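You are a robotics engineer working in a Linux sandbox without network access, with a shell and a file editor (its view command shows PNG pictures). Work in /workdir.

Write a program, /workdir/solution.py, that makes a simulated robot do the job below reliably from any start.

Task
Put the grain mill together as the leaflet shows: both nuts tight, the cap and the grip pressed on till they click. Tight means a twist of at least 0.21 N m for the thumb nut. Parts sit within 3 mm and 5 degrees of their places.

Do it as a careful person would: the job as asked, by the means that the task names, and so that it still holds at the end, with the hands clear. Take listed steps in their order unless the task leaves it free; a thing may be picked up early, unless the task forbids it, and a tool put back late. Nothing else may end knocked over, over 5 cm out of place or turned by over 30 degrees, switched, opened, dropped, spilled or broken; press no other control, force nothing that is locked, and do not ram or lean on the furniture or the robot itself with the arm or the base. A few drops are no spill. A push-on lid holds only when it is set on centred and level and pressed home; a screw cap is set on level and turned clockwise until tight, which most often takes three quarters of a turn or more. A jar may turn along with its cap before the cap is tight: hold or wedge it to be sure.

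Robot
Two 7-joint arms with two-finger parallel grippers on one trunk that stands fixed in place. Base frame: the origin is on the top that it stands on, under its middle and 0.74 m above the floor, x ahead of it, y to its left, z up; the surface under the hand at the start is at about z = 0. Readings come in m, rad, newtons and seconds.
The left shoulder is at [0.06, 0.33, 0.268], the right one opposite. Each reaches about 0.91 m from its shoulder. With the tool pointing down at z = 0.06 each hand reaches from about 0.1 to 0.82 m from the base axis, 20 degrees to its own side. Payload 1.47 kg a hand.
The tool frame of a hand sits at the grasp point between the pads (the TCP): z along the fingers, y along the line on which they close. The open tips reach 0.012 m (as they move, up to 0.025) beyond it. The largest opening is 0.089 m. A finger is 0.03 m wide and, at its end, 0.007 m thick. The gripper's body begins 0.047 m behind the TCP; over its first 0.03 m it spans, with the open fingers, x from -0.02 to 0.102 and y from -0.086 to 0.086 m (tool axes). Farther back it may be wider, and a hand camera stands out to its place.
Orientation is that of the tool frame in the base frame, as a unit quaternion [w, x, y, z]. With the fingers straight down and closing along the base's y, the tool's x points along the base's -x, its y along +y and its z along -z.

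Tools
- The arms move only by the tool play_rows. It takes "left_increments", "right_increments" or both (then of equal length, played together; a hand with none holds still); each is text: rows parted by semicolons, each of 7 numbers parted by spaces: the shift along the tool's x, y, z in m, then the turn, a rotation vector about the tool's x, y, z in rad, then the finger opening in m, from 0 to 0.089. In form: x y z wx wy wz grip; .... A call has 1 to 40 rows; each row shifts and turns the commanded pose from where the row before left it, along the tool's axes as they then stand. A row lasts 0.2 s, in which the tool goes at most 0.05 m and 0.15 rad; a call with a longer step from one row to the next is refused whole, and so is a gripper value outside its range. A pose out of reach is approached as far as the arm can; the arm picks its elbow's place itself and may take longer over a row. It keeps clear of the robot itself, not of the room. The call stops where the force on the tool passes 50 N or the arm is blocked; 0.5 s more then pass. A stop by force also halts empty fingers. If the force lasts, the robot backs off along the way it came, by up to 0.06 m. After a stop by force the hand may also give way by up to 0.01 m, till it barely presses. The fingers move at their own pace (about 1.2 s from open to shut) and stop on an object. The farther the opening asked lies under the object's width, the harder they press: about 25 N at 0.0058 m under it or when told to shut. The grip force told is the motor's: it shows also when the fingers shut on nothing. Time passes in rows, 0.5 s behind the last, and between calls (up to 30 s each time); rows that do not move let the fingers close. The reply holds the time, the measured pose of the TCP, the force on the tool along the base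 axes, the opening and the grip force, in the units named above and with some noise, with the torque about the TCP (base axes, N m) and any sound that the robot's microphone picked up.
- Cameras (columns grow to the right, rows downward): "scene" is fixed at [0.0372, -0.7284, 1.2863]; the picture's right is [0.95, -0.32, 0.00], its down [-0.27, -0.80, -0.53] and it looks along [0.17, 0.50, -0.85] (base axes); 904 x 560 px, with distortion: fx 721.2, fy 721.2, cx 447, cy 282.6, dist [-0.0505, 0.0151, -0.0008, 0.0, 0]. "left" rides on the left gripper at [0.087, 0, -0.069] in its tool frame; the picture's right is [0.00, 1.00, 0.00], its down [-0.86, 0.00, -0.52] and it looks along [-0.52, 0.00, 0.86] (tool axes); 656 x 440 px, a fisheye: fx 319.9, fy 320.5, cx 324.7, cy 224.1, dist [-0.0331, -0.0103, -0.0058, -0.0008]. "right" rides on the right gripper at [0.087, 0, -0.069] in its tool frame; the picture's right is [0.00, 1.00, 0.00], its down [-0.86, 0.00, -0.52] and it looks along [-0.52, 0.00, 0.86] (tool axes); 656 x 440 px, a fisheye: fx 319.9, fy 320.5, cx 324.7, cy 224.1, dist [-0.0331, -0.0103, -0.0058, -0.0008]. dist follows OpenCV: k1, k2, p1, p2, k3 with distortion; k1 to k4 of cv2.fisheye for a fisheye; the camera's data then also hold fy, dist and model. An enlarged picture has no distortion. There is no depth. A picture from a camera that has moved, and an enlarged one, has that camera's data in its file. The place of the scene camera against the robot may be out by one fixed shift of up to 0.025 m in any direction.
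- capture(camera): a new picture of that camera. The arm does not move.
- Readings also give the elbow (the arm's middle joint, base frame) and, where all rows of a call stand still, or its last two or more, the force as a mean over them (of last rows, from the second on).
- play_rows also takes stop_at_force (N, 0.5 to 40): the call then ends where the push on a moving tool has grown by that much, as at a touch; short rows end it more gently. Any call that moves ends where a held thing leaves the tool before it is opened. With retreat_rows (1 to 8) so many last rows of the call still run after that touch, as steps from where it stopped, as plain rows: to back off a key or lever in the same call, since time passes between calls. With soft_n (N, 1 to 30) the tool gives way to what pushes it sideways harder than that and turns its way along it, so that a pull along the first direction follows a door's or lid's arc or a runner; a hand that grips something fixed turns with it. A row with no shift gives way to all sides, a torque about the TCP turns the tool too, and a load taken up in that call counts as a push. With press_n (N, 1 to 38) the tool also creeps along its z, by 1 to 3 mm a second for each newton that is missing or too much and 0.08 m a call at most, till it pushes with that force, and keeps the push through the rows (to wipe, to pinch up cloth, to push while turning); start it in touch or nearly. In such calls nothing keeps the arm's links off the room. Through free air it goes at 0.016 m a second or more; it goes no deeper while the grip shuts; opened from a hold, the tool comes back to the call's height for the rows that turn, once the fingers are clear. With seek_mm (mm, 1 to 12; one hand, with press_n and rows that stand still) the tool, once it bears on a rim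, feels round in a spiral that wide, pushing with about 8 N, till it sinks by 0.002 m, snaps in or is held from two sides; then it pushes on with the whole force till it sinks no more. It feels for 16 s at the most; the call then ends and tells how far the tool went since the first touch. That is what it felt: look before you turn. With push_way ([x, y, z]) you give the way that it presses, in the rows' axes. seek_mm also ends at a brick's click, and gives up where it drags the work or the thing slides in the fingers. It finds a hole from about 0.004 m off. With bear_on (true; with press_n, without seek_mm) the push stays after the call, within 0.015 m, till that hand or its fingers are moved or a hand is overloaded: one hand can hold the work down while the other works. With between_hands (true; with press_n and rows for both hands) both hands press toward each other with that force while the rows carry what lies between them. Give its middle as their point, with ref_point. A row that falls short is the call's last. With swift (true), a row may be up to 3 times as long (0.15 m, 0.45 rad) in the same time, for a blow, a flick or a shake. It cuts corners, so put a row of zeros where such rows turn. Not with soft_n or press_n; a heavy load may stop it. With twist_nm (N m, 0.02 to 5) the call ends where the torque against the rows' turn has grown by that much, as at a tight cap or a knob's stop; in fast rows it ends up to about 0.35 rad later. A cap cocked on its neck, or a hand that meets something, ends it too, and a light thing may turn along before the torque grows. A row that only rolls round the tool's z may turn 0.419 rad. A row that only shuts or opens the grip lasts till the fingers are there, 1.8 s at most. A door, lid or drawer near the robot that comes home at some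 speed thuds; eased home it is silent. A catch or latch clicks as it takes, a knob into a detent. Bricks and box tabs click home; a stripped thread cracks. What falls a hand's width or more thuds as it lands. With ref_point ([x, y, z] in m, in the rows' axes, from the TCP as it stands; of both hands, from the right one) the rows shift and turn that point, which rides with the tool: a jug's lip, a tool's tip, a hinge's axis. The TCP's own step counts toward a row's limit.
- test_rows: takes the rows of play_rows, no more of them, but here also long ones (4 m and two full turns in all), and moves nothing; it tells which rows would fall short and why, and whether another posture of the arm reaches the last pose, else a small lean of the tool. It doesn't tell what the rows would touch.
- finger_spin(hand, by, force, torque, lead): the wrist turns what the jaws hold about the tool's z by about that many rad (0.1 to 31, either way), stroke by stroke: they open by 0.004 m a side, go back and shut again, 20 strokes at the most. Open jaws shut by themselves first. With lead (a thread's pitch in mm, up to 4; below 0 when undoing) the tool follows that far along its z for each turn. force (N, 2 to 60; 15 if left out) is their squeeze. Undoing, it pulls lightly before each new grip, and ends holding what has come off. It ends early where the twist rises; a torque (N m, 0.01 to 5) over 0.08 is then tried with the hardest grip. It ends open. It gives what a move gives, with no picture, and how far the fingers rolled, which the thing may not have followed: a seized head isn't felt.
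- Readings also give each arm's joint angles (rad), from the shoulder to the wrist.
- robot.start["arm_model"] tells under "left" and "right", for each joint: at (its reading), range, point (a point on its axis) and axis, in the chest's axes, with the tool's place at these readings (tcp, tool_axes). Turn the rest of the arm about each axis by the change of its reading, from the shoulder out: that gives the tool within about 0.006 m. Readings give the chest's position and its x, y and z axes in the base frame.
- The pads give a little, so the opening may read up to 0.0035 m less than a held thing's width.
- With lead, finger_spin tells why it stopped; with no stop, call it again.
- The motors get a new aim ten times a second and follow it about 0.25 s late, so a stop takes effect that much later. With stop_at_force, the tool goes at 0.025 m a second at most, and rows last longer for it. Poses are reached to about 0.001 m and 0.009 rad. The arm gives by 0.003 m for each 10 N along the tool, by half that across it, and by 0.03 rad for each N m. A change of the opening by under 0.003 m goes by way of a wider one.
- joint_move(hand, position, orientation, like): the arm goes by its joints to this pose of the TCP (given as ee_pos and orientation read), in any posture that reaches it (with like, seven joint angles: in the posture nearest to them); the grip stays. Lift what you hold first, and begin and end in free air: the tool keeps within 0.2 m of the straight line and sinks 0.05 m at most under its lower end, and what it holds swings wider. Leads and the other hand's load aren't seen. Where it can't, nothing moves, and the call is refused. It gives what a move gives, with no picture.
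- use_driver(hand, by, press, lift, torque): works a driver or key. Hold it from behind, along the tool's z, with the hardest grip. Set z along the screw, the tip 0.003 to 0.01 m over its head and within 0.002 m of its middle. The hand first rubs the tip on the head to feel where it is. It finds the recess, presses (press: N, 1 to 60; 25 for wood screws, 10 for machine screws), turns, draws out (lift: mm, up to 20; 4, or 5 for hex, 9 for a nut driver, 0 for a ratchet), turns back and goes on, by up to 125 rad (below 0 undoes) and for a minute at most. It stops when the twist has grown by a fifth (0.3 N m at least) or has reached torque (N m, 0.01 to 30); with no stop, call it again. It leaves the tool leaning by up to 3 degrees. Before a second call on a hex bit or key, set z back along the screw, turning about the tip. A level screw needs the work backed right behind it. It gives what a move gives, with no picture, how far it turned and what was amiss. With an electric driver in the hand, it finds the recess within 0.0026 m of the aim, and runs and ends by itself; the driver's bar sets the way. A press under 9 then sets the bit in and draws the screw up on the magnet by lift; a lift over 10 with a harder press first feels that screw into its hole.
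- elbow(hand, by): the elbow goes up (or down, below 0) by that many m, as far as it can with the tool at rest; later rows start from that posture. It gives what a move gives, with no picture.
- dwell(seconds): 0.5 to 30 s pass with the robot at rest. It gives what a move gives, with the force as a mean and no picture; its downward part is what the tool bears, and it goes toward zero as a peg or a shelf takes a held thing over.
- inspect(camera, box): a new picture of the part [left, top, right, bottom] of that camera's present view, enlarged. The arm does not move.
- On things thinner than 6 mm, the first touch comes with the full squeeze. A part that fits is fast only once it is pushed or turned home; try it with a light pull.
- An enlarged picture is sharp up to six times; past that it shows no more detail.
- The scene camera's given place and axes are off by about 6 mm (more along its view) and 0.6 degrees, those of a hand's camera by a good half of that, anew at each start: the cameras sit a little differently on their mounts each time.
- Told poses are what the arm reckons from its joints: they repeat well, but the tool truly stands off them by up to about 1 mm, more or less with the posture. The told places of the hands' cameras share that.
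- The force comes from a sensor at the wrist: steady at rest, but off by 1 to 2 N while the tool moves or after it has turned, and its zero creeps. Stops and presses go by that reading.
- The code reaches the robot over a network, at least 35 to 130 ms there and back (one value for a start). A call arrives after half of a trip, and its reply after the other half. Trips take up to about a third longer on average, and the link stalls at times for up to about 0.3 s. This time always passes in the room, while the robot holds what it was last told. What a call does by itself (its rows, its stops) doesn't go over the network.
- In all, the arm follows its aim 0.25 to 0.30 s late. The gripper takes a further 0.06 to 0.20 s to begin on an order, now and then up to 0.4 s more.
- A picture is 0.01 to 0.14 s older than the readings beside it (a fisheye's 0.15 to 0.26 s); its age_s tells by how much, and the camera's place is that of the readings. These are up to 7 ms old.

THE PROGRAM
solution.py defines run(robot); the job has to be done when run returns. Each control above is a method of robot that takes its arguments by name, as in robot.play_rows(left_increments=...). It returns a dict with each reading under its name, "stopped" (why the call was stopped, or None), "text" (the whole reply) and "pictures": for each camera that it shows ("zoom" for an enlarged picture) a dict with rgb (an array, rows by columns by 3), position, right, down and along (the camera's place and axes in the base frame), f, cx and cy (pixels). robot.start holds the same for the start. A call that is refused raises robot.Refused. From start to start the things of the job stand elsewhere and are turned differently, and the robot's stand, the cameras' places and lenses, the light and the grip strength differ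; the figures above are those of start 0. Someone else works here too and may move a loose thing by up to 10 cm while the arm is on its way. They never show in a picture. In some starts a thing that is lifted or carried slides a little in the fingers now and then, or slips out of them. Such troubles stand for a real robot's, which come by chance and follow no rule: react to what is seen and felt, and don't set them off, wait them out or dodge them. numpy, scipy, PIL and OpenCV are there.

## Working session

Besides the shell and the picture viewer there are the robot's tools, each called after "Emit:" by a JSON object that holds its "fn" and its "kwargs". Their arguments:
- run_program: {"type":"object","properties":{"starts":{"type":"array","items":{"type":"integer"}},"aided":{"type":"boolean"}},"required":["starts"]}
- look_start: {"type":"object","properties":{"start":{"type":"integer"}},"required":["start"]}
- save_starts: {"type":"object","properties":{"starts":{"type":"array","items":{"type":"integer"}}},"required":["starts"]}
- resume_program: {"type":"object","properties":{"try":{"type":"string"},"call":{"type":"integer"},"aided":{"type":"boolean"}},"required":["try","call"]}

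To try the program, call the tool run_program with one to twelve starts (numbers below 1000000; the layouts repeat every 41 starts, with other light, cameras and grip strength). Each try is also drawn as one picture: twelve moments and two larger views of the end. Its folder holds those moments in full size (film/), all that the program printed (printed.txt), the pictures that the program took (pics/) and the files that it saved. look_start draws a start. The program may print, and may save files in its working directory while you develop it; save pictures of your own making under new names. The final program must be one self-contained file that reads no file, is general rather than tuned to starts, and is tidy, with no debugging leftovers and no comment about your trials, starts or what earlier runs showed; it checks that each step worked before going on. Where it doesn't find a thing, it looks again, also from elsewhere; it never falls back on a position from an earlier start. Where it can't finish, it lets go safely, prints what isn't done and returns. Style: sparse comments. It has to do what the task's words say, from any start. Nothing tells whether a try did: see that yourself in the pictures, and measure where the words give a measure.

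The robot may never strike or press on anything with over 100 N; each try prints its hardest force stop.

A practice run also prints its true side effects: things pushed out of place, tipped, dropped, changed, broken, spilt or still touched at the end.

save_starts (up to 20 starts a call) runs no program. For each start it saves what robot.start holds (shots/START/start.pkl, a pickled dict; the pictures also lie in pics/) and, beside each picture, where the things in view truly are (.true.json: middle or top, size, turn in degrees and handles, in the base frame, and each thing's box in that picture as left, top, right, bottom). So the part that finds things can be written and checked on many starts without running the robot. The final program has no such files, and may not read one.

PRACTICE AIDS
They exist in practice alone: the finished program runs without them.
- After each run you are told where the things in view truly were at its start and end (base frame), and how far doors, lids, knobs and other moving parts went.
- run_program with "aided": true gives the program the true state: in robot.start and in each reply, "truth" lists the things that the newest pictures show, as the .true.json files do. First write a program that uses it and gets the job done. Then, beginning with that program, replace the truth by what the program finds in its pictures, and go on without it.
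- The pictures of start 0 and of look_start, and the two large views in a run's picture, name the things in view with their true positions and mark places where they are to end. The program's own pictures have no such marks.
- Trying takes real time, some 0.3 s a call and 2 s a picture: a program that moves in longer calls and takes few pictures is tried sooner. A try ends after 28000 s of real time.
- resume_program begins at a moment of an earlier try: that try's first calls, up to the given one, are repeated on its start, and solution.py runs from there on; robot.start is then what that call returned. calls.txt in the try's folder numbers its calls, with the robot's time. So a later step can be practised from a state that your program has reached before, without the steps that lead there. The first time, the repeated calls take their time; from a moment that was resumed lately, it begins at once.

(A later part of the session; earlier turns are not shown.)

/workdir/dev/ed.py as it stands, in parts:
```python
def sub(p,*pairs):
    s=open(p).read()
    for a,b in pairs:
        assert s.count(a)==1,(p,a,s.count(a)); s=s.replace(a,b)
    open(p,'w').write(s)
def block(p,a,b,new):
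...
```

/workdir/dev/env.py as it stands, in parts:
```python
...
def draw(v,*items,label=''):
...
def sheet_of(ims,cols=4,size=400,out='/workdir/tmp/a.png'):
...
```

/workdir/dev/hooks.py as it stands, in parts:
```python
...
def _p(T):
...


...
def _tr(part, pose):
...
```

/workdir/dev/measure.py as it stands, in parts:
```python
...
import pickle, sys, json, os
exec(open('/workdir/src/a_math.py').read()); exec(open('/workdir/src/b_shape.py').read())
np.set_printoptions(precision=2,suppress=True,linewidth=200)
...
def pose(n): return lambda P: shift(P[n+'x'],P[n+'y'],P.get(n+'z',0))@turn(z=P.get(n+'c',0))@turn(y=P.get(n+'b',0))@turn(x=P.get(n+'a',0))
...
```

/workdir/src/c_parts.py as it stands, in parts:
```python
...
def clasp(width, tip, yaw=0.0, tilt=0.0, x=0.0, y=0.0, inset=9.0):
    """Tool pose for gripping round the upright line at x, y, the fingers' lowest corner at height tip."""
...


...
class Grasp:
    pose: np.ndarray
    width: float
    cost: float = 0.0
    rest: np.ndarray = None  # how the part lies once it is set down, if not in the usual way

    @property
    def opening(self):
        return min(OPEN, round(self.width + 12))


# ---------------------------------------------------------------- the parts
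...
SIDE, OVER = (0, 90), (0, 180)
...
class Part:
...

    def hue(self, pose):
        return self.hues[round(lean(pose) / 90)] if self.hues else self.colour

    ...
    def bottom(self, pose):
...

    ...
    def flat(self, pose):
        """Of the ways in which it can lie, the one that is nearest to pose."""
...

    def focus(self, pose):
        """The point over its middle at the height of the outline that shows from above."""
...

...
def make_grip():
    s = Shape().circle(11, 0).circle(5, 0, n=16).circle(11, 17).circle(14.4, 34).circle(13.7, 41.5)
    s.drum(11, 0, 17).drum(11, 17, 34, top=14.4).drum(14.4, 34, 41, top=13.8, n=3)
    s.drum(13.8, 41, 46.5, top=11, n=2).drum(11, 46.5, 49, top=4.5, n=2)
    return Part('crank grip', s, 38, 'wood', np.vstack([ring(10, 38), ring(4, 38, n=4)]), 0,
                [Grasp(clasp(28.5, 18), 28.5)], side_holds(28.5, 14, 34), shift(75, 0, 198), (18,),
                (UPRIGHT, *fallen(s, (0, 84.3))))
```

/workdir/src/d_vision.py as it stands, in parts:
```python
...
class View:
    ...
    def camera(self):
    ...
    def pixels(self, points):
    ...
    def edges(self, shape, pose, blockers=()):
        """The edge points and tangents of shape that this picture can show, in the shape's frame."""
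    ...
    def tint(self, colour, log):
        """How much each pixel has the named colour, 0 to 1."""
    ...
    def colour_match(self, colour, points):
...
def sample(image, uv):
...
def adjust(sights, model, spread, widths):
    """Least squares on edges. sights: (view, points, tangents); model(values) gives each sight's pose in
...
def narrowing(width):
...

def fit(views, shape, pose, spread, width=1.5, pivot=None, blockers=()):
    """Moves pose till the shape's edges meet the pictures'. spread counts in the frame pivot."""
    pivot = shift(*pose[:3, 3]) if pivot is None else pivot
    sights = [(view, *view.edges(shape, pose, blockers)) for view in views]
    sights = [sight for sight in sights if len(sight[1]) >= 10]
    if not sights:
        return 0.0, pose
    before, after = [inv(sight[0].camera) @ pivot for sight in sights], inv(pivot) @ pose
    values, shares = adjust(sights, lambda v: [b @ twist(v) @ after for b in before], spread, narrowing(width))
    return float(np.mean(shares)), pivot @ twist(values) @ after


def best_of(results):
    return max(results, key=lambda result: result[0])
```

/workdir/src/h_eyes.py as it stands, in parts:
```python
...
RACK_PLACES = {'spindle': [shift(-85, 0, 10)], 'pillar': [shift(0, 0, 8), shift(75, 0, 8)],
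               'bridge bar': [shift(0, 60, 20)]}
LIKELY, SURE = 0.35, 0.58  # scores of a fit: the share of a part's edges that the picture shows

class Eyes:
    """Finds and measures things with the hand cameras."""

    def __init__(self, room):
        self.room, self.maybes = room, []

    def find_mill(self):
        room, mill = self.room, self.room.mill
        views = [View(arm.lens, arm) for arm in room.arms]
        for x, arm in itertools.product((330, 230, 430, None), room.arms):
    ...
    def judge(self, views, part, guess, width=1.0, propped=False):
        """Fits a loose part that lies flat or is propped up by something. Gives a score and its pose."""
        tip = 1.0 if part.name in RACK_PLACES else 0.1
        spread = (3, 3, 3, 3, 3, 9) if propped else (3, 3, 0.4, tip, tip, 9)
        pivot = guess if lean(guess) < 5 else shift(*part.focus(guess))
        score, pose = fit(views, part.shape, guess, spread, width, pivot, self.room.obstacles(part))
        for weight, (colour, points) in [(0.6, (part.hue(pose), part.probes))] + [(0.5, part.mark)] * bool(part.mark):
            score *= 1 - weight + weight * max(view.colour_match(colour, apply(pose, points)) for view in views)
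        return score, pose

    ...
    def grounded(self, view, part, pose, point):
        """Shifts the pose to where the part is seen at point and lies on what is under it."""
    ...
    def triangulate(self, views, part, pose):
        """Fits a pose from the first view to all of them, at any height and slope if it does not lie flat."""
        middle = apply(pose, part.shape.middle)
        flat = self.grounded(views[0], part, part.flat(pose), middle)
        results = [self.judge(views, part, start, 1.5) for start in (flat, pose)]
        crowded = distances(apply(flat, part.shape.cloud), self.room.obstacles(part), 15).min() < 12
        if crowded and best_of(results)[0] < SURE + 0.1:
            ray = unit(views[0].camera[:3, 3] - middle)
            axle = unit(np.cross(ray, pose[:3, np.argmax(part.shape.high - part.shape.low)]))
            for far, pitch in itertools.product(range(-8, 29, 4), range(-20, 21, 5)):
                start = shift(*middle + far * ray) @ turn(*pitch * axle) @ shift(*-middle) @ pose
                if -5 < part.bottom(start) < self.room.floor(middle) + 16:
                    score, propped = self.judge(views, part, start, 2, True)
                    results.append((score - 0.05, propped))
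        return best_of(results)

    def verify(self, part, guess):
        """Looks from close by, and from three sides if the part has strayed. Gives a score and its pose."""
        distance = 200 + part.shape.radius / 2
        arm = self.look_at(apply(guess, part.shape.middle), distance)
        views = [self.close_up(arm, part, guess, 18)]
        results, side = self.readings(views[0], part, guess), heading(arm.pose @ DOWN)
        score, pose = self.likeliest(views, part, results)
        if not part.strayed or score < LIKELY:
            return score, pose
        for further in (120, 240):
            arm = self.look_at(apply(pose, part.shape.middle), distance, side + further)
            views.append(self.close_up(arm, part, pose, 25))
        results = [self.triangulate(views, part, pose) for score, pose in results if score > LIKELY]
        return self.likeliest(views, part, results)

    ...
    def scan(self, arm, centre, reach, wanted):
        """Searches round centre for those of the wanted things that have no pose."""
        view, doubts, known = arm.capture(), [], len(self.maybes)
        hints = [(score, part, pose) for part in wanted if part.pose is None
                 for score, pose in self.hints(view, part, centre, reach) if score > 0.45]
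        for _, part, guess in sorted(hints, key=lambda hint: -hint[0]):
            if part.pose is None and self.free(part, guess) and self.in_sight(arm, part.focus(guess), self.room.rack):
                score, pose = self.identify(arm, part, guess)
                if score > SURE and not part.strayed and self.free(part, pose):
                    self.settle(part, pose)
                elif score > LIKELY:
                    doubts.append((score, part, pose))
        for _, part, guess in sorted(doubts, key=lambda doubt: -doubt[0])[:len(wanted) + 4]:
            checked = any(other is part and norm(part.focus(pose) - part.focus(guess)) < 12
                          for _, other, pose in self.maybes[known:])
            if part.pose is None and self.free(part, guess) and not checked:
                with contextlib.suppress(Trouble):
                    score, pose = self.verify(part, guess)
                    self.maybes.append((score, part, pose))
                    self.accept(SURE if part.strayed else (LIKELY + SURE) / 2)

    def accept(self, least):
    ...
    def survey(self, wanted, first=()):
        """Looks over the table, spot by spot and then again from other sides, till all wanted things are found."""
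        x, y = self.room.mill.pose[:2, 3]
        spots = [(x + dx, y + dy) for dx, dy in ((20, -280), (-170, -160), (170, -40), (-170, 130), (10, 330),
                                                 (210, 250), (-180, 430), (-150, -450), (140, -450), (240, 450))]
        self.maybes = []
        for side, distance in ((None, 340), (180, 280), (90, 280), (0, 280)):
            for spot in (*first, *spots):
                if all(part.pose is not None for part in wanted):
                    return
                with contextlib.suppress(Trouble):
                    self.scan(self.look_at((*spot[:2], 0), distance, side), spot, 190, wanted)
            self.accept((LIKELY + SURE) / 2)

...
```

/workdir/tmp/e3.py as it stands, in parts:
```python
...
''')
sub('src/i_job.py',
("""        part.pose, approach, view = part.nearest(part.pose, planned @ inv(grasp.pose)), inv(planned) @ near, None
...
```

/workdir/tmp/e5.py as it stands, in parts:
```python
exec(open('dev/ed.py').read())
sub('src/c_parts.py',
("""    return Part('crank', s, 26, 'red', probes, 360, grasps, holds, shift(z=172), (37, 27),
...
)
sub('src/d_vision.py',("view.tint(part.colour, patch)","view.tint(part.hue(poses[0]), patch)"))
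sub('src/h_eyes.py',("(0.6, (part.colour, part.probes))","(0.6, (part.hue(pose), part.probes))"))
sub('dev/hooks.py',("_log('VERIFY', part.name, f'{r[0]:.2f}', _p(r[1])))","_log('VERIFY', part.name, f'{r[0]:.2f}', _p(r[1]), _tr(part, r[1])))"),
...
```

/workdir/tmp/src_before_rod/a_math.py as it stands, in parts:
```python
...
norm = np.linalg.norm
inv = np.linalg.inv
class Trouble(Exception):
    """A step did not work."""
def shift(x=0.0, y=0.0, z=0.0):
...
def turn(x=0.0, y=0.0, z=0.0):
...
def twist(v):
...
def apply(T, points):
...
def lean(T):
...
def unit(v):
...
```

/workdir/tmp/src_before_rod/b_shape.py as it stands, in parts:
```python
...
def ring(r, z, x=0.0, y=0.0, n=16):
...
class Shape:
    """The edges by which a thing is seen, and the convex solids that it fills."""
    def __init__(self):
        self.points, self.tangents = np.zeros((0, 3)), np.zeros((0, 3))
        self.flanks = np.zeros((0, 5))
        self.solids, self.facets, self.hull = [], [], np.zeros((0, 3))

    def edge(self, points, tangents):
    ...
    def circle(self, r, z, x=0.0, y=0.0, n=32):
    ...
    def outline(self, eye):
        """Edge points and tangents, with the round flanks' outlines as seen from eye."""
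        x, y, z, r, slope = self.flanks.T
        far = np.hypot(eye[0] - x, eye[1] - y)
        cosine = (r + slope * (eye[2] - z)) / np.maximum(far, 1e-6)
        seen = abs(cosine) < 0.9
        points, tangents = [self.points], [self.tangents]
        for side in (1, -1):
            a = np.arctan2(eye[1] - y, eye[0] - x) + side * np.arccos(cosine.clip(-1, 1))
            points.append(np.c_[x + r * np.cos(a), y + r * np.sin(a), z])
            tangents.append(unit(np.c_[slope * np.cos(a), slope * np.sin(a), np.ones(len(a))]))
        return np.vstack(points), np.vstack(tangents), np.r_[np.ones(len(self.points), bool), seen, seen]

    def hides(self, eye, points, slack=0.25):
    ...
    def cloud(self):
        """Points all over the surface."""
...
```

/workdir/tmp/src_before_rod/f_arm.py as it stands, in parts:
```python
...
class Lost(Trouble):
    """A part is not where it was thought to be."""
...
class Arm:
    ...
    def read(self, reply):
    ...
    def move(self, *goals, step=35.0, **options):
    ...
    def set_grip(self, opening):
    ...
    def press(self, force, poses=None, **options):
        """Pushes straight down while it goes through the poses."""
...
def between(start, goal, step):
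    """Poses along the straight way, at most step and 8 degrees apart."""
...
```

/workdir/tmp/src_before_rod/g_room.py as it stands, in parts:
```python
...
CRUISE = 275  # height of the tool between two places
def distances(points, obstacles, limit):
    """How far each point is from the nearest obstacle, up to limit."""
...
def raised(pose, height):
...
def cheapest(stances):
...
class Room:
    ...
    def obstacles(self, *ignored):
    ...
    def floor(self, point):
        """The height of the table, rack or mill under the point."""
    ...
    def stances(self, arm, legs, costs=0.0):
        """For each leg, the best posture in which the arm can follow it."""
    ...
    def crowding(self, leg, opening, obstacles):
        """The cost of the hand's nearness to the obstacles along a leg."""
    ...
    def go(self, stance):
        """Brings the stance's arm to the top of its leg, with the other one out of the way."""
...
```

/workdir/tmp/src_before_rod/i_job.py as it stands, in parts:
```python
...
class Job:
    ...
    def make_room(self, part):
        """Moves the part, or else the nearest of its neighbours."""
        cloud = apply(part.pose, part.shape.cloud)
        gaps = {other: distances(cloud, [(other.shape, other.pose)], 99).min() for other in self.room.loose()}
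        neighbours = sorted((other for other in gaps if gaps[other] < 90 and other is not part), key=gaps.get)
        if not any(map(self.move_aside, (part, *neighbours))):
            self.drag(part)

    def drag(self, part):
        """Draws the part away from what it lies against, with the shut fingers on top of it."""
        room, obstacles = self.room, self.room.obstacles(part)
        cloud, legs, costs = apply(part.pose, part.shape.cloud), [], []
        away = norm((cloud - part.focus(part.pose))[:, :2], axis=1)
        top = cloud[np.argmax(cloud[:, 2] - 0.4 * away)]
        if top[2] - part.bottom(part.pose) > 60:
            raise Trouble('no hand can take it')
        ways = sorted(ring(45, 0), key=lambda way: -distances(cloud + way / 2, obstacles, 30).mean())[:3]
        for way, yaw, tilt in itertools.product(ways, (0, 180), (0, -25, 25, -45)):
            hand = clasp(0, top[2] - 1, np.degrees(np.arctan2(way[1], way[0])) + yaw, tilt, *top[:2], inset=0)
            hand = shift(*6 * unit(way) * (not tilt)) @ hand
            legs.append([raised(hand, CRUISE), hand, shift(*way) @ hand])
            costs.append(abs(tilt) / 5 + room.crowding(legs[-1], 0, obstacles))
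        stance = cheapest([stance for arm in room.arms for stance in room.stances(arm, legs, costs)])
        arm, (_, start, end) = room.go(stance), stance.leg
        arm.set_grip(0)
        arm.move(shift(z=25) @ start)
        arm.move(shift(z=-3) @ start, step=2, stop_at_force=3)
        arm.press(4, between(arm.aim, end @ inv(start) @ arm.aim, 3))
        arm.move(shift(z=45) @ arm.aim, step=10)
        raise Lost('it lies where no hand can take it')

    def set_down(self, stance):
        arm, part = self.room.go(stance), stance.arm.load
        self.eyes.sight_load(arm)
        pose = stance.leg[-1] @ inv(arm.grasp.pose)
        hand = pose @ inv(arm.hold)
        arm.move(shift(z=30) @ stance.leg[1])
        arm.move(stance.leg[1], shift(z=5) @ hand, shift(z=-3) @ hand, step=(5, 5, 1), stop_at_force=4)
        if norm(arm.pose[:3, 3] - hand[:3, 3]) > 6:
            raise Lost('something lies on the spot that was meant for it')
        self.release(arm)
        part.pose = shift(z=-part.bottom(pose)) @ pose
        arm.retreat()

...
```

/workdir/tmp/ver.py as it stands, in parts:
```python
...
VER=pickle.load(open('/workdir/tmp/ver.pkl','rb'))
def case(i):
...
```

```bash
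cd /workdir && cat > tmp/t27.py <<'E'
__name__='x'; exec(open('/workdir/tmp/ver.py').read())
ims=[]
for i in map(int,sys.argv[1:]):
    rec,vs,part,p=case(i); e=rec.eyes
    it=itertools.cycle(vs); Eyes.close_up=lambda *x: next(it); Eyes.look_at=lambda *x: vs[0].arm
    s,P=e.verify(part,e.grounded(vs[0],part,part.rests[0],p))
    print(i,part.name,round(s,2),_p(P),_tr(part,P),'edges',[round(fit([v],part.shape,P,(1e-3,)*6,1)[0],2) for v in vs],'own',[round(fit([v],part.shape,P,(3,3,.4,.1,.1,9),1)[0],2) for v in vs],'col',[round(v.colour_match(part.hue(P),apply(P,part.probes)),2) for v in vs],[v.arm.side[0] for v in vs], np.diff(-(sample(vs[0].log,vs[0].pixels(apply(P,part.probes))[None])[0]-vs[0].arm.cast).mean(0)))
    ims+=[draw(v,(part.shape,P)) for v in vs]
sheet_of(ims,6,320)
E
python tmp/t27.py 44 14 3 7 43 58 57 4
```

```text
44 crank grip 0.41 (212.80 -147.64 13.78 h-35.7 l84.0) TRUE off [ 2. -1.  3.] tilt 84 edges [0.48, 0.45, 0.4] own [0.57, 0.5, 0.51] col [1.0, 1.0, 1.0] ['l', 'r', 'r'] [0.24 0.31]
14 runner stone 0.57 (260.70 183.25 0.51 h40.6 l0.0) TRUE off [-0.  0.  0.] tilt 0 edges [0.32, 0.69, 0.76] own [0.66, 0.72, 0.76] col [1.0, 1.0, 1.0] ['r', 'l', 'l'] [0.28 0.21]
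3 spindle cap 0.57 (373.00 -271.00 0.39 h0.5 l0.0) TRUE off [ 0. -0. -0.] tilt 0 edges [0.71, 0.59, 0.41] own [0.82, 0.8, 0.78] col [0.98, 0.96, 1.0] ['r', 'r', 'r'] [-0.03 -0.06]
7 bearing bush 0.51 (193.48 -217.63 6.99 h-20.8 l75.6) TRUE off [-1.  0. -1.] tilt 76 edges [0.68, 0.61, 0.37] own [0.69, 0.71, 0.82] col [0.88, 0.94, 0.82] ['r', 'r', 'l'] [0.26 0.77]
43 thumb nut 0.62 (129.56 -472.83 15.34 h-178.8 l180.0) TRUE off [-0.  0.  0.] tilt 180 edges [0.65, 0.64, 0.59] own [0.67, 0.65, 0.61] col [1.0, 0.68, 1.0] ['r', 'r', 'r'] [0.23 0.82]
58 spindle cap 0.52 (274.08 -182.71 10.53 h-20.9 l90.0) TRUE off [ 1. -0. -0.] tilt 90 edges [0.55, 0.65, 0.28] own [0.6, 0.75, 0.75] col [1.0, 1.0, 1.0] ['l', 'l', 'r'] [-0.02 -0.05]
57 spindle cap 0.38 (281.81 -186.20 14.72 h179.5 l180.0) TRUE off [ 2. -1. -4.] tilt 90 edges [0.38, 0.31, 0.43] own [0.41, 0.41, 0.43] col [1.0, 1.0, 0.99] ['r', 'l', 'l'] [-0.   -0.02]
4 spindle cap 0.37 (391.11 -92.78 12.93 h73.6 l94.8) TRUE off [ 11. 178.   4.] tilt 0 edges [0.4, 0.36, 0.4] own [0.35, 0.42, 0.35] col [1.0, 1.0, 1.0] ['r', 'r', 'l'] [0.04 0.09]
```

View /workdir/tmp/a.png

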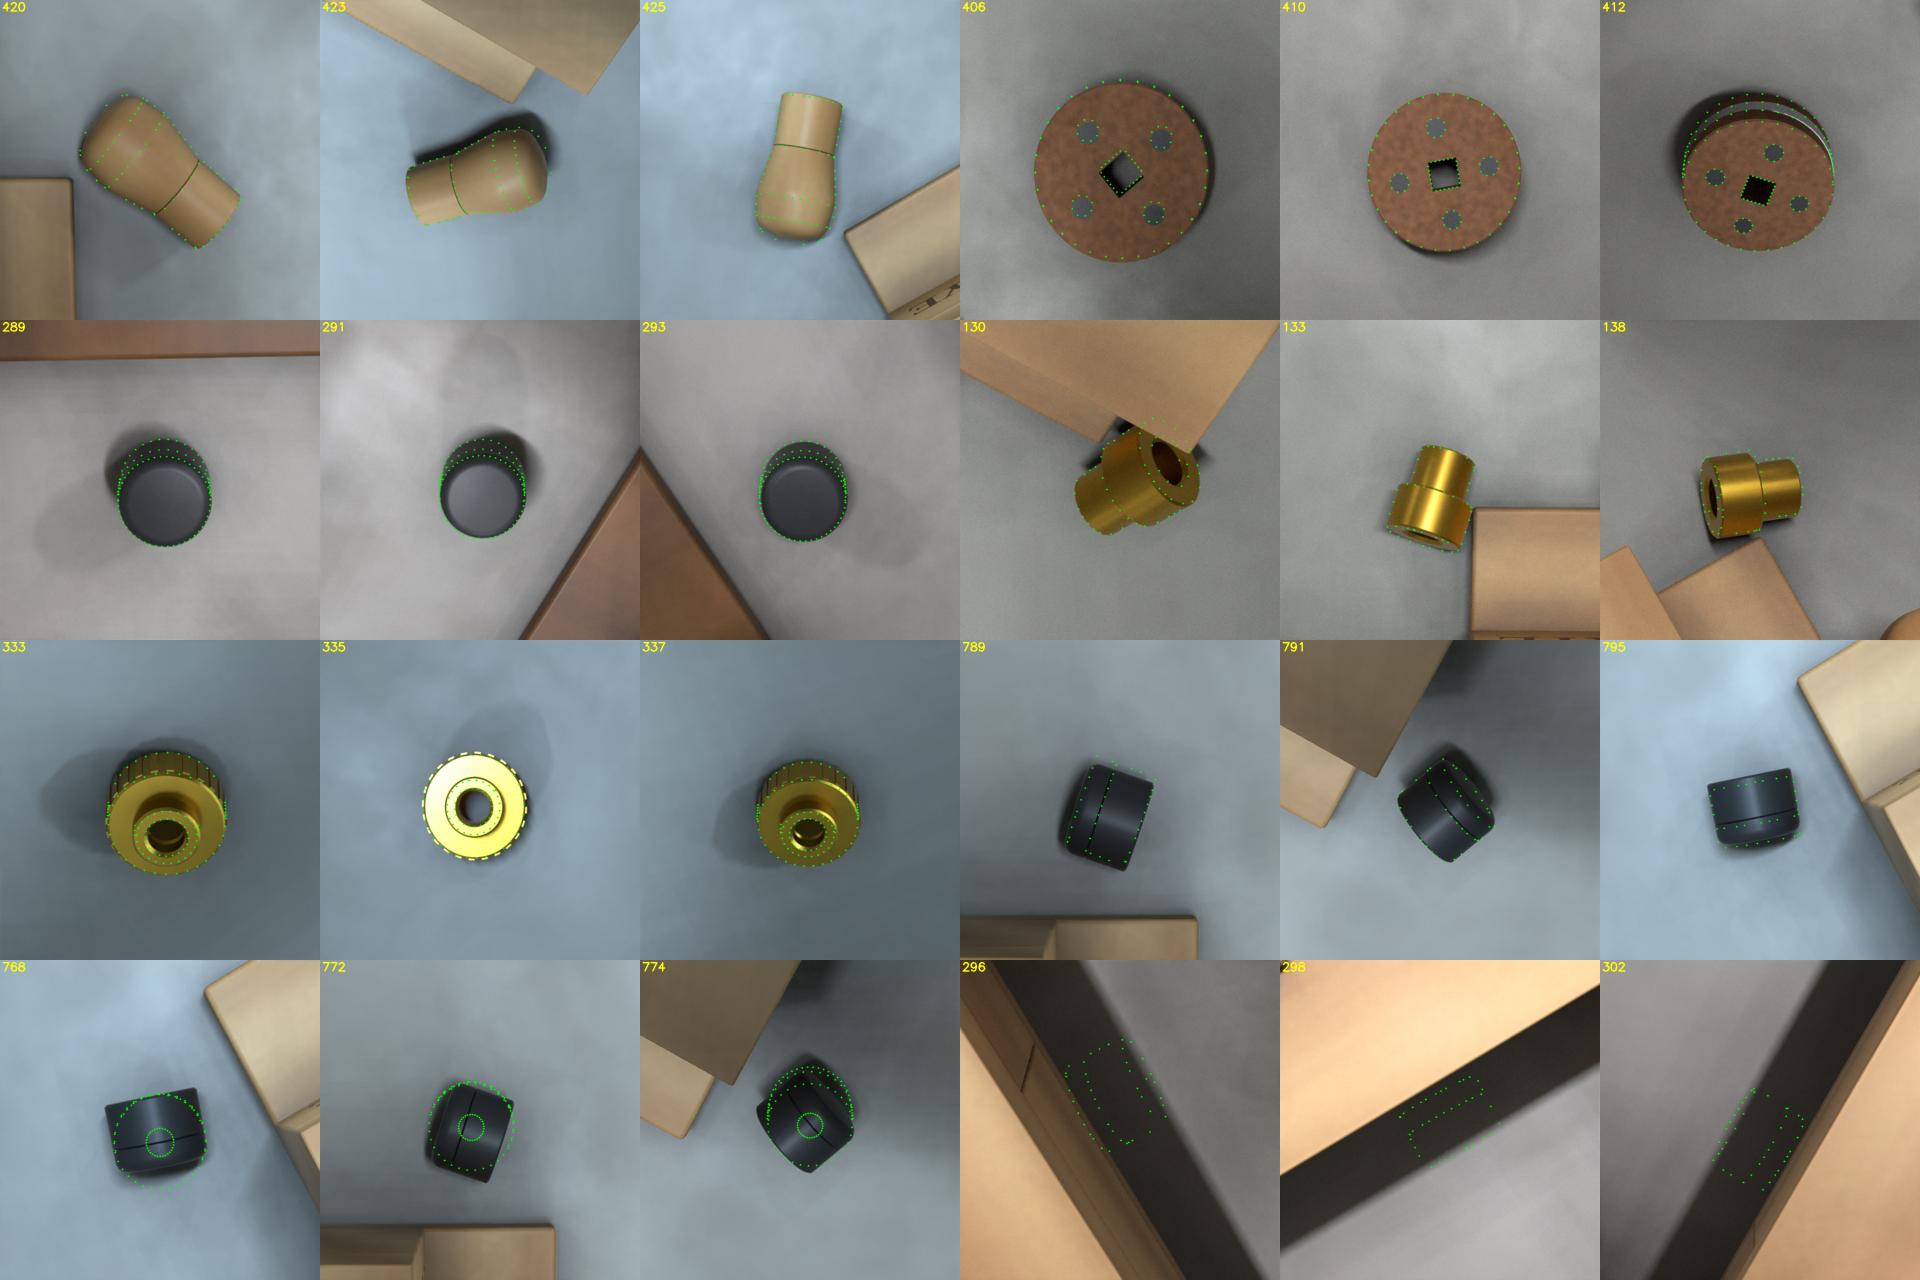

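```bash
cd /workdir && cp -r src tmp/src_021 && python - <<'E'
exec(open('dev/ed.py').read())
sub('src/b_shape.py',("        self.flanks = np.zeros((0, 5))\n","        self.flanks = np.zeros((0, 5))\n        self.bulges = 0  # so many of the first points show only from above, as the outline\n"),
 ("        return np.vstack(points), np.vstack(tangents), np.r_[np.ones(len(self.points), bool), seen, seen]\n",
  "        shown = np.arange(len(self.points)) >= self.bulges * (eye[2] < np.hypot(*eye[:2]))\n        return np.vstack(points), np.vstack(tangents), np.r_[shown, seen, seen]\n"))
sub('src/c_parts.py',("    s = Shape().circle(11, 0).circle(5, 0, n=16).circle(11, 17).circle(14.4, 34).circle(13.7, 41.5)\n",
 "    s = Shape().circle(14.4, 34).circle(13.7, 41.5)\n    s.bulges = len(s.points)\n    s.circle(11, 0).circle(5, 0, n=16).circle(11, 17)\n"))
block('src/d_vision.py',"def fit(views","def best_of",'''def fit(views, shape, pose, spread, width=1.5, pivot=None, blockers=(), play=0.0):
    """Moves pose till the shape's edges meet the pictures'. spread counts in the frame pivot;
    play is how far the views may disagree."""
    pivot = shift(*pose[:3, 3]) if pivot is None else pivot
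    sights = [(view, *view.edges(shape, pose, blockers)) for view in views]
    sights = [sight for sight in sights if len(sight[1]) >= 10]
    if not sights:
        return 0.0, pose
    before, after = [inv(sight[0].camera) @ pivot for sight in sights], inv(pivot) @ pose

    def model(values):
        moved = twist(values[:6]) @ after
        return [shift(*aside) @ camera @ moved for camera, aside in zip(before, values[6:].reshape(-1, 2))]

    values, shares = adjust(sights, model, np.r_[spread, np.full(2 * len(sights), play)], narrowing(width))
    return float(np.mean(shares)), pivot @ twist(values[:6]) @ after


def carve(views, part, pose):
    """Poses near pose, at any slope, in which the part stays within patches of its colour in all views."""
    middle, points = apply(pose, part.shape.middle), part.shape.cloud[::3] - part.shape.middle
    fields = []
    for view in views:
        outside = (view.tint(part.colour, view.log) < 0.5).astype(np.uint8)
        scale = norm(view.camera[:3, 3] - middle) / view.lens['f']
        fields.append(cv2.GaussianBlur(cv2.distanceTransform(outside, cv2.DIST_L2, 5), (0, 0), 2) * float(scale))

    def misses(values, start):
        world = middle + apply(twist(values) @ start, points)
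        return np.ravel([sample(field, view.pixels(world)[None]) for field, view in zip(fields, views)])

    def slopes(values, start):
        return np.transpose([misses(values + step, start) - misses(values - step, start) for step in np.eye(6) / 2])

    results = []
    for yaw, tip in itertools.product(range(0, 360, 45), ((0, 0), (90, 0), (-90, 0), (180, 0), SIDE)):
        start = turn(z=yaw) @ turn(*tip)
        result = least_squares(misses, np.zeros(6), slopes, loss='soft_l1', x_scale=20, max_nfev=25, args=(start,))
        results.append((result.cost, shift(*middle) @ twist(result.x) @ start @ shift(*-part.shape.middle)))
    return [pose for _, pose in sorted(results, key=lambda result: result[0])[:12]]


''')
sub('src/h_eyes.py',("score, pose = fit(views, part.shape, guess, spread, width, pivot, self.room.obstacles(part))",
 "play = 0.4 * (len(views) > 1)\n        score, pose = fit(views, part.shape, guess, spread, width, pivot, self.room.obstacles(part), play)"))
block('src/h_eyes.py',"        if crowded and best_of","    def verify",'''        if crowded and best_of(results)[0] < SURE + 0.1:
            for start in self.proppings(views, part, pose):
                if -5 < part.bottom(start) < self.room.floor(middle) + 28:
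                    score, propped = self.judge(views, part, start, 2, True)
                    results.append((score - 0.05, propped))
        return best_of(results)

    def proppings(self, views, part, pose):
        """Guesses for a part that leans on something."""
        length = np.eye(3)[np.argmax(part.shape.high - part.shape.low)]
        if part.hue(pose) in ('red', 'green'):
            rolls = [shift(*part.shape.middle) @ turn(*roll * length) @ shift(*-part.shape.middle)
                     for roll in range(-40, 41, 10)]
            return [carved @ roll for carved in carve(views, part, pose) for roll in rolls]
        middle = apply(pose, part.shape.middle)
        ray = unit(views[0].camera[:3, 3] - middle)
        axle = unit(np.cross(ray, pose[:3, :3] @ length))
        return [shift(*middle + far * ray) @ turn(*pitch * axle) @ shift(*-middle) @ pose
                for far in range(-8, 37, 4) for pitch in range(-20, 21, 5)]

''')
E
cat > tmp/t28.py <<'E'
__name__='x'; exec(open('/workdir/tmp/ver.py').read())
ims=[]
for i in map(int,sys.argv[1:]):
    rec,vs,part,p=case(i); e=rec.eyes; t=time.time()
    it=itertools.cycle(vs); Eyes.close_up=lambda *x: next(it); Eyes.look_at=lambda *x: vs[0].arm
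    rest=part.rests[part.name in('spindle','pillar') and i not in (28,29,63)]
    s,P=e.verify(part,e.grounded(vs[0],part,rest,p) if i not in (28,29,63) else shift(*VER[i]['at']))
    print(i,part.name,VER[i]['score'],'->',round(s,2),f'l{lean(P):.0f}',_tr(part,P)[5:],round(time.time()-t),flush=True)
    ims+=[draw(v,(part.shape,P)) for v in vs]
sheet_of(ims[:24],6,320)
E
python tmp/t28.py 32 33 34 35 36 38 39 40 41 42 9 44 45 47 50 > tmp/o1.txt & python tmp/t28.py 3 4 5 7 14 20 21 22 24 25 30 31 57 59 66 > tmp/o2.txt; wait; cat tmp/o1.txt tmp/o2.txt
```

```text
32 bridge bar 0.37 -> 0.27 l0 off [  3. -11.  -6.] tilt 33 1
33 bridge bar 0.37 -> 0.24 l1 off [11.  2. -6.] tilt 33 1
34 bridge bar 0.42 -> 0.23 l1 off [ 7.  1. -6.] tilt 33 1
35 bridge bar 0.26 -> 0.2 l2 off [  7. -29.  -6.] tilt 33 1
36 bridge bar 0.35 -> 0.23 l0 off [  2. -24.  -6.] tilt 33 1
38 crank 0.3 -> 0.64 l36 off [ 0. -1.  1.] tilt 36 15
39 crank 0.3 -> 0.64 l36 off [ 1. -0.  1.] tilt 36 39
40 crank 0.31 -> 0.32 l90 off [ -4.  -4. -36.] tilt 36 4
41 crank 0.37 -> 0.68 l36 off [ 1. -0.  2.] tilt 36 28
42 crank 0.33 -> 0.67 l36 off [ 1. -0.  1.] tilt 36 30
9 crank 0.59 -> 0.34 l14 off [ 0. -2.  3.] tilt 20 11
44 crank grip 0.41 -> 0.81 l84 off [ 1. -1.  1.] tilt 84 14
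45 crank grip 0.43 -> 0.74 l85 off [ 1. -1.  2.] tilt 84 23
47 crank grip 0.37 -> 0.72 l85 off [ 1. -0.  2.] tilt 84 8
50 crank grip 0.32 -> 0.31 l0 off [ 7. -6. 12.] tilt 84 13
3 spindle cap 0.57 -> 0.78 l0 off [ 0.  0. -0.] tilt 0 2
4 spindle cap 0.4 -> 0.4 l93 off [ 11. 180.   7.] tilt 0 7
5 spindle cap 0.41 -> 0.45 l87 off [  9. 118.  25.] tilt 0 21
7 bearing bush 0.46 -> 0.72 l76 off [-1.  0. -2.] tilt 76 32
14 runner stone 0.57 -> 0.72 l0 off [-0. -0. -0.] tilt 0 2
20 spindle 0.52 -> 0.67 l90 off [-0. -1. -5.] tilt 92 9
21 spindle 0.4 -> 0.28 l94 off [ 34.   4. -23.] tilt 92 2
22 spindle 0.39 -> 0.42 l89 off [ 56. -54. -34.] tilt 92 8
24 spindle 0.32 -> 0.12 l93 off [ 57. -66. -23.] tilt 92 2
25 spindle 0.34 -> 0.47 l91 off [ 60. -88. -35.] tilt 92 7
30 pillar 0.56 -> 0.82 l90 off [ 2. -0. -0.] tilt 90 2
31 pillar 0.6 -> 0.48 l90 off [ -3.  -6. -10.] tilt 90 16
57 spindle cap 0.38 -> 0.66 l90 off [ 0. -1. -0.] tilt 90 2
59 spindle cap 0.29 -> 0.27 l6 off [ 132. -110.   18.] tilt 90 16
66 spindle 0.59 -> 0.38 l96 off [22. -1. -2.] tilt 92 8
```

```bash
cd /workdir && python - <<'E'
exec(open('dev/ed.py').read())
sub('src/c_parts.py',("    def hue(self, pose):","""    @property
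    def vivid(self):
        return self.colour in ('red', 'green')

    def hue(self, pose):"""))
sub('src/h_eyes.py',("if part.hue(pose) in ('red', 'green'):","if part.vivid:"),
 ("class Eyes:\n",'''def promising(part, score):
    """Whether a fit is worth a closer look. A part that leans on something fits badly at first."""
    return score > (0.2 if part.strayed and part.vivid else LIKELY)


class Eyes:
'''),
 ("        if not part.strayed or score < LIKELY:","        if not part.strayed or not promising(part, score):"),
 ("for score, pose in results if score > LIKELY]","for score, pose in results if promising(part, score)]"),
 ("                elif score > LIKELY:","                elif promising(part, score):"),
 ("                    self.accept(SURE if part.strayed else (LIKELY + SURE) / 2)","                    self.accept(SURE if part.strayed else SURE - 0.11)"),
 ("            self.accept((LIKELY + SURE) / 2)","            self.accept(SURE - 0.07)"))
sub('tmp/mk27.py',("off=np","h=float(m[7]),l=float(m[8]),off=np"))
sub('tmp/t28.py',("    s,P=e.verify(part,e.grounded(vs[0],part,rest,p) if i not in (28,29,63) else shift(*VER[i]['at']))",
"""    g=e.grounded(vs[0],part,rest,p)
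    if part.name in RACK_PLACES: g=shift(*VER[i]['at'])@turn(z=VER[i]['h'])@turn(y=VER[i]['l']*(part.name!='bridge bar')); g=e.grounded(vs[0],part,part.flat(g),apply(g,part.shape.middle))
    s,P=e.verify(part,g)"""))
E
python tmp/mk27.py; python tmp/t28.py 32 33 34 35 36 37 40 9 > tmp/o1.txt & python tmp/t28.py 0 20 27 28 31 62 66 11 12 1 > tmp/o2.txt; wait; cat tmp/o1.txt tmp/o2.txt; python dev/show.py 021_start11 157 320 'swing|judge|examine|identify|triang|PLAN' | cut -c1-170 | head -60
```

```text
68
32 bridge bar 0.37 -> 0.41 l31 off [ 0. -1. -5.] tilt 33 4
33 bridge bar 0.37 -> 0.72 l148 off [ 1. -1. -4.] tilt 33 6
34 bridge bar 0.42 -> 0.73 l148 off [ 1.  0. -4.] tilt 33 5
35 bridge bar 0.26 -> 0.94 l148 off [-1. -0. -2.] tilt 33 5
36 bridge bar 0.35 -> 0.71 l148 off [ 1. -1. -4.] tilt 33 5
37 bridge bar 0.39 -> 0.91 l148 off [-1. -0. -1.] tilt 33 5
40 crank 0.31 -> 0.68 l36 off [ 1. -0.  1.] tilt 36 54
9 crank 0.59 -> 0.34 l14 off [ 0. -2.  3.] tilt 20 16
0 spindle 0.67 -> 0.22 l93 off [155. -23. -20.] tilt 108 2
20 spindle 0.52 -> 0.5 l84 off [-177.  -27.  -18.] tilt 92 5
27 spindle 0.63 -> 0.27 l93 off [-183.  -41.  -31.] tilt 92 2
28 pillar 0.64 -> 0.69 l0 off [-0.  0. -0.] tilt 0 9
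31 pillar 0.6 -> 0.24 l90 off [-33. -24. -36.] tilt 0 2
62 pillar 0.83 -> 0.84 l90 off [ 1. -0. -1.] tilt 90 9
66 spindle 0.59 -> 0.18 l93 off [-187.   20.  -32.] tilt 92 2
11 crank 0.65 -> 0.45 l14 off [-1. -2.  4.] tilt 20 17
12 crank 0.69 -> 0.42 l14 off [-1. -2.  4.] tilt 20 17
1 crank 0.64 -> 0.68 l14 off [ 0. -0. -0.] tilt 14 5
157 VERIFY bearing bush 0.65 (193.3 -217.3 7.3 h-19.2 l76.1) TRUE off [-1. 0. -1.] tilt 76
157 ===== bearing bush
161 track crank grip (191.3 -152.8 0.00 h-145.9 l0.0) TRUE off [0. 0. -0.] tilt 0
162 play left 7 {} True at [191.1 -153.6 87.6] err [-0.2 -0.8 0.2] F [1.2 1.5 -0.4] w 40.0
163 track crank grip (191.1 -153.3 0.01 h-146.4 l0.0) TRUE off [0. -0. -0.] tilt 0
164 play left 13 {saf: 6} True at [190.7 -153.8 42.6] err [-0.4 -0.5 0.2] F [-0.2 -0.1 0.1] w 40.0
165 play left 1 {} True at [190.7 -153.7 42.6] err [-0.4 -0.4 0.2] F [-0.2 -0.4 0.4] w 28.3
166 play left 13 {} True err [-0.8 -0.0 -0.5] F [-0.3 -0.2 -0.4] w 28.3 part [38.1 -118.2 259.6] [-0.1 0.1 -56.9]
169 sight_load 0.65 [0.23 0.06 -0.33] [-0.1 0.83 0.01] w 28.3
170 play left 6 {} True err [-0.1 -0.6 0.0] F [-0.2 -0.1 0.] w 28.3 part [-287.2 102.9 75.7] [0.9 0.7 -110.0]
171 . play_rows {saf: 4} stopped in row 23 (left hand): force
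171 play left 23 {saf: 4} False err [0.4 -0.2 3.6] F [-0.2 -0.2 -0.3] w 28.3 part [-288.1 102.6 0.9] [-0.2 0.2 -110.0]
172 play left 1 {} True at [410.2 172.6 42.6] err [0.4 -0.2 -0.1] F [0.1 -0.2 -0.8] w 40.4
173 play left 5 {} True at [409.9 172.2 87.9] err [-0.5 -0.3 0.2] F [0.1 -0.2 -0.2] w 40.4
174 play left 2 {} True at [409.5 171.8 117.5] err [-0.5 -0.9 0.1] F [0.4 -0.7 -0.4] w 40.4
175 play left 8 {} True at [410.1 172.6 302.] err [0.1 -0.1 -0.4] F [-0.1 -0.2 -0.8] w 40.4
179 track crank (330.2 -280.8 3.6 h-171.4 l14.0) TRUE off [0. -1. 0.] tilt 14
180 play right 7 {} True at [292.2 -286.4 79.8] err [-0.7 -0.0 0.6] F [-0.5 -0.1 1.2] w 27.9
181 track crank (330.3 -279.9 3.5 h-171.3 l14.0) TRUE off [0. -0. 0.] tilt 14
182 play right 13 {saf: 6} True at [288.6 -286.4 34.6] err [0.2 -0.2 0.2] F [0. 0.1 -0.1] w 27.9
183 play right 1 {} True at [288.6 -286.4 34.6] err [0.2 -0.2 0.2] F [-0.1 0.1 0.] w 16.0
184 . play_rows {} heard: thud | stopped in row 13 (right hand): the held thing left the tool; the commanded pose is now the measured one
184 LOSE crank
184 TROUBLE bearing bush Lost('it slipped out of the fingers') ['_experiment', 'fetch', 'make_room', 'move_aside', 'pick', 'pick', 'move', 'play', 'arrive']
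185 play right 1 {} True at [292.3 -286.2 285.6] err [0.0 0.3 -0.0] F [0.1 0.2 0.] w 16.0
186 play right 1 {} True at [292.3 -286.4 292.9] err [0.0 0.1 -0.7] F [-0.2 0. 0.2] w 16.0
187 play right 1 {} True at [292.3 -286.3 292.9] err [0.0 0.2 -0.7] F [-0.2 0. -0.2] w 88.4
189 track bearing bush (193.3 -217.0 7.6 h-19.5 l76.1) TRUE off [-1. 1. -1.] tilt 76
190 track spindle (336.5 -356.4 10.2 h-88.8 l0.1) TRUE off [-1. -0. -0.] tilt 0
191 track feed worm (424.7 -171.8 0.01 h17.0 l0.0) TRUE off [-0. 0. -0.] tilt 0
192 track pillar (338.6 -441.4 8.3 h-81.9 l0.2) TRUE off [-1. -0. -0.] tilt 0
193 track bridge bar (399.0 -439.4 20.2 h-88.7 l0.7) TRUE off [-1. 1. 0.] tilt 0
214 VERIFY crank 0.59 (290.1 -323.5 12.7 h-133.3 l20.8) TRUE off [-0. -0. 1.] tilt 20
214 ===== bearing bush
217 play right 1 {} True at [204.3 -226.5 274.9] err [0.2 -0.2 -0.1] F [0.6 0.4 -0.5] w 0.0
218 play right 6 {} True at [203.5 -226.3 73.3] err [-0.6 -0.0 -0.3] F [0.5 0.1 -0.8] w 0.0
219 . play_rows {saf: 3} stopped in row 14 (right hand): force
219 play right 15 {saf: 3} False at [204.1 -226.4 50.5] err [0.0 -0.1 4.8] F [0. 0. 0.] w 0.0
220 play right 16 {'press_n': 4} True at [195.3 -269.7 35.3] err [0.0 0.7 -15.2] F [0. -0.1 -0.2] w 0.0
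221 play right 5 {} True at [195.3 -269.4 79.9] err [0. 0.3 -0.4] F [-0.2 0.2 -0.2] w 0.0
221 TROUBLE bearing bush Lost('it lies where no hand can take it') ['_experiment', 'fetch', 'make_room', 'drag']
222 play right 1 {} True at [195.2 -269.7 80.1] err [-0.1 0. -0.2] F [-0.2 0. -0.1] w 12.0
223 play right 8 {} True at [204.1 -226. 275.7] err [0.0 0.3 0.7] F [-0.1 0.1 0.] w 12.0
224 play right 1 {} True at [204. -226.4 275.3] err [-0.1 -0.1 0.3] F [-0.1 0. -0.2] w 88.8
226 LOSE bearing bush
227 track spindle (337.5 -354.8 10.1 h-91.0 l0.6) TRUE off [-0. 0. -0.] tilt 0
228 LOSE crank
256 VERIFY bearing bush 0.68 (193.5 -224.2 10.5 h-24.8 l90.0) TRUE off [-0. 0. -0.] tilt 90
264 VERIFY crank 0.65 (290.2 -323.4 12.8 h-133.3 l20.8) TRUE off [-0. -0. 1.] tilt 20
264 ===== bearing bush
267 play right 1 {} True at [202.9 -234.9 274.7] err [0.1 -0.3 -0.3] F [-0.2 -0.3 0.3] w 0.0
268 play right 6 {} True at [202.1 -235.4 72.9] err [-0.7 -0.8 -0.5] F [-0.2 -0.2 0.5] w 0.0
269 . play_rows {saf: 3} stopped in row 15 (right hand): force
269 play right 15 {saf: 3} False at [202.8 -234.5 49.7] err [0.0 0.1 4.3] F [-0.2 0.3 0.2] w 0.0
270 play right 16 {'press_n': 4} True at [194. -278.8 33.2] err [-0.0 -0.1 -16.5] F [-0.3 0.2 -0.5] w 0.0
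271 play right 5 {} True at [193.8 -277.8 77.9] err [-0.2 1. -0.3] F [-0.1 0.1 -0.5] w 0.0
271 TROUBLE bearing bush Lost('it lies where no hand can take it') ['_experiment', 'fetch', 'make_room', 'drag']
272 play right 1 {} True at [193.6 -278. 78.2] err [-0.4 0.8 0.] F [-0.3 0.3 -0.2] w 12.0
273 play right 9 {} True at [202.7 -233.8 275.1] err [-0.1 0.8 0.1] F [0. 0. -0.4] w 12.0
274 play right 1 {} True at [202.7 -233.9 274.7] err [-0.1 0.7 -0.3] F [0. 0.1 -0.2] w 88.8
```

```bash
cd /workdir && python - <<'E'
exec(open('dev/ed.py').read())
sub('src/i_job.py',("            self.drag(part)","            self.nudge(part)"))
block('src/i_job.py',"    def drag(","    def set_down",'''    def nudges(self, part):
        """Legs for the shut fingers that take the part away from what it lies against, each with its cost and
        whether they draw it by its top instead of shoving it."""
        room, obstacles = self.room, self.room.obstacles(part)
        cloud, middle, bottom = apply(part.pose, part.shape.cloud), part.focus(part.pose), part.bottom(part.pose)
        top = cloud[np.argmax(cloud[:, 2] - 0.4 * norm((cloud - middle)[:, :2], axis=1))]
        ways = sorted(ring(1, 0), key=lambda way: -distances(cloud + 25 * way, obstacles, 30).mean())[:4]
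        for (rank, way), yaw, tilt in itertools.product(enumerate(ways), range(0, 360, 90), (0, -25, 25, -45)):
            rear = cloud[np.argmin(cloud @ way + 2 * abs(np.cross(cloud - middle, way)[:, 2]))]
            starts = [(rear, back, bottom + up) for back in (11, 20, 34) for up in (2, 10) if bottom + up < rear[2] + 9]
            starts += [(top, -6 * (not tilt), top[2] - 1)] * (yaw % 180 == 0)
            for point, back, tip in starts:
                x, y, _ = point - back * way
                hand = clasp(0, tip, np.degrees(np.arctan2(way[1], way[0])) + yaw, tilt, x, y, inset=0)
                leg = [raised(hand, CRUISE), hand, shift(*way * (40 + max(back, 5))) @ hand]
                own = 20 if point is top else room.crowding(leg[:2], 0, [(part.shape, part.pose)]) / 4
                yield leg, rank + abs(tilt) / 5 + own + room.crowding(leg, 0, obstacles), point is top

    def nudge(self, part):
        room = self.room
        if np.ptp(apply(part.pose, part.shape.hull)[:, 2]) > 80:
            raise Trouble('no hand can take it')
        legs, costs, by_top = zip(*self.nudges(part))
        drawing = {stance: top for arm in room.arms for stance, top in zip(room.stances(arm, legs, costs), by_top)}
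        stance = cheapest(drawing)
        arm, (_, start, end) = room.go(stance), stance.leg
        arm.set_grip(0)
        arm.move(shift(z=35) @ start)
        if drawing[stance]:
            arm.move(shift(z=-3) @ start, step=2, stop_at_force=3)
            arm.press(4, between(arm.aim, end @ inv(start) @ arm.aim, 3))
        else:
            arm.move(start, end, step=3, stop_at_force=5)
        arm.move(shift(z=45) @ arm.aim, step=10)
        raise Lost('it lies where no hand can take it')

''')
block('src/h_eyes.py',"        if crowded and best_of","    def verify",'''        if crowded and best_of(results)[0] < SURE + 0.1:
            score, propped = self.prop(views, part, pose)
            results.append((score - 0.05, propped))
        return best_of(results)

    def prop(self, views, part, pose):
        """Fits a part that leans on something: from guesses at many heights and slopes, then round the best."""
        middle, centre = apply(pose, part.shape.middle), shift(*part.shape.middle)
        size, ray = part.shape.high - part.shape.low, unit(views[0].camera[:3, 3] - middle)
        axle = unit(np.cross(ray, pose[:3, np.argmax(size)]))
        starts = [shift(*middle + far * ray) @ turn(*pitch * axle) @ shift(*-middle) @ pose
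                  for far in range(-8, 37, 4) for pitch in range(-20, 21, 5)]
        starts, results = starts + (carve(views, part, pose) if part.vivid else []), [(0.0, pose)]
        for _ in range(6):
            results += [self.judge(views, part, start, 2, True) for start in starts
                        if -6 < part.bottom(start) < self.room.floor(middle) + 28
                        and min(abs(lean(start) - lean(rest)) for rest in part.rests) < 60]
            steps = self.room.random.normal(0, (2, 2, 3, *14 * (size / size.max()) ** 0.8), (16, 6))
            starts = [best_of(results)[1] @ centre @ twist(step) @ inv(centre) for step in steps]
        return best_of(results)

''')
sub('tmp/t28.py',("turn(z=VER[i]['h'])","turn(z=VER[i]['h']+180*(VER[i]['l']>90))"))
E
python tmp/t28.py 32 33 34 35 36 37 40 9 11 > tmp/o1.txt & python tmp/t28.py 0 20 27 66 12 22 25 4 5 7 > tmp/o2.txt; wait; cat tmp/o1.txt tmp/o2.txt
```

```text
32 bridge bar 0.37 -> 0.49 l30 off [-5. -0. -9.] tilt 33 13
33 bridge bar 0.37 -> 0.88 l32 off [ 0. -0. -0.] tilt 33 15
34 bridge bar 0.42 -> 0.5 l33 off [-5.  0. -1.] tilt 33 16
35 bridge bar 0.26 -> 0.3 l4 off [ -3. -30.  -7.] tilt 33 16
36 bridge bar 0.35 -> 0.89 l33 off [ 0. -0.  0.] tilt 33 15
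37 bridge bar 0.39 -> 0.91 l32 off [-1.  0. -1.] tilt 33 15
40 crank 0.31 -> 0.68 l36 off [ 1. -0.  1.] tilt 36 85
9 crank 0.59 -> 0.62 l21 off [-0. -0.  1.] tilt 20 88
11 crank 0.65 -> 0.66 l20 off [ 0. -0.  1.] tilt 20 76
0 spindle 0.67 -> 0.7 l107 off [-0.  0. -0.] tilt 108 14
20 spindle 0.52 -> 0.78 l92 off [ 0. -1.  1.] tilt 92 15
27 spindle 0.63 -> 0.77 l91 off [ 0. -1. -0.] tilt 92 16
66 spindle 0.59 -> 0.82 l92 off [-0. -0. -1.] tilt 92 14
12 crank 0.69 -> 0.66 l20 off [ 0. -0.  1.] tilt 20 83
22 spindle 0.39 -> 0.81 l92 off [ 0. -1.  0.] tilt 92 16
25 spindle 0.34 -> 0.13 l93 off [  -8. -109.  -23.] tilt 92 1
4 spindle cap 0.4 -> 0.4 l93 off [ 11. 180.   7.] tilt 0 13
5 spindle cap 0.41 -> 0.45 l87 off [  9. 118.  25.] tilt 0 37
7 bearing bush 0.46 -> 0.72 l76 off [-1.  0. -2.] tilt 76 49
```

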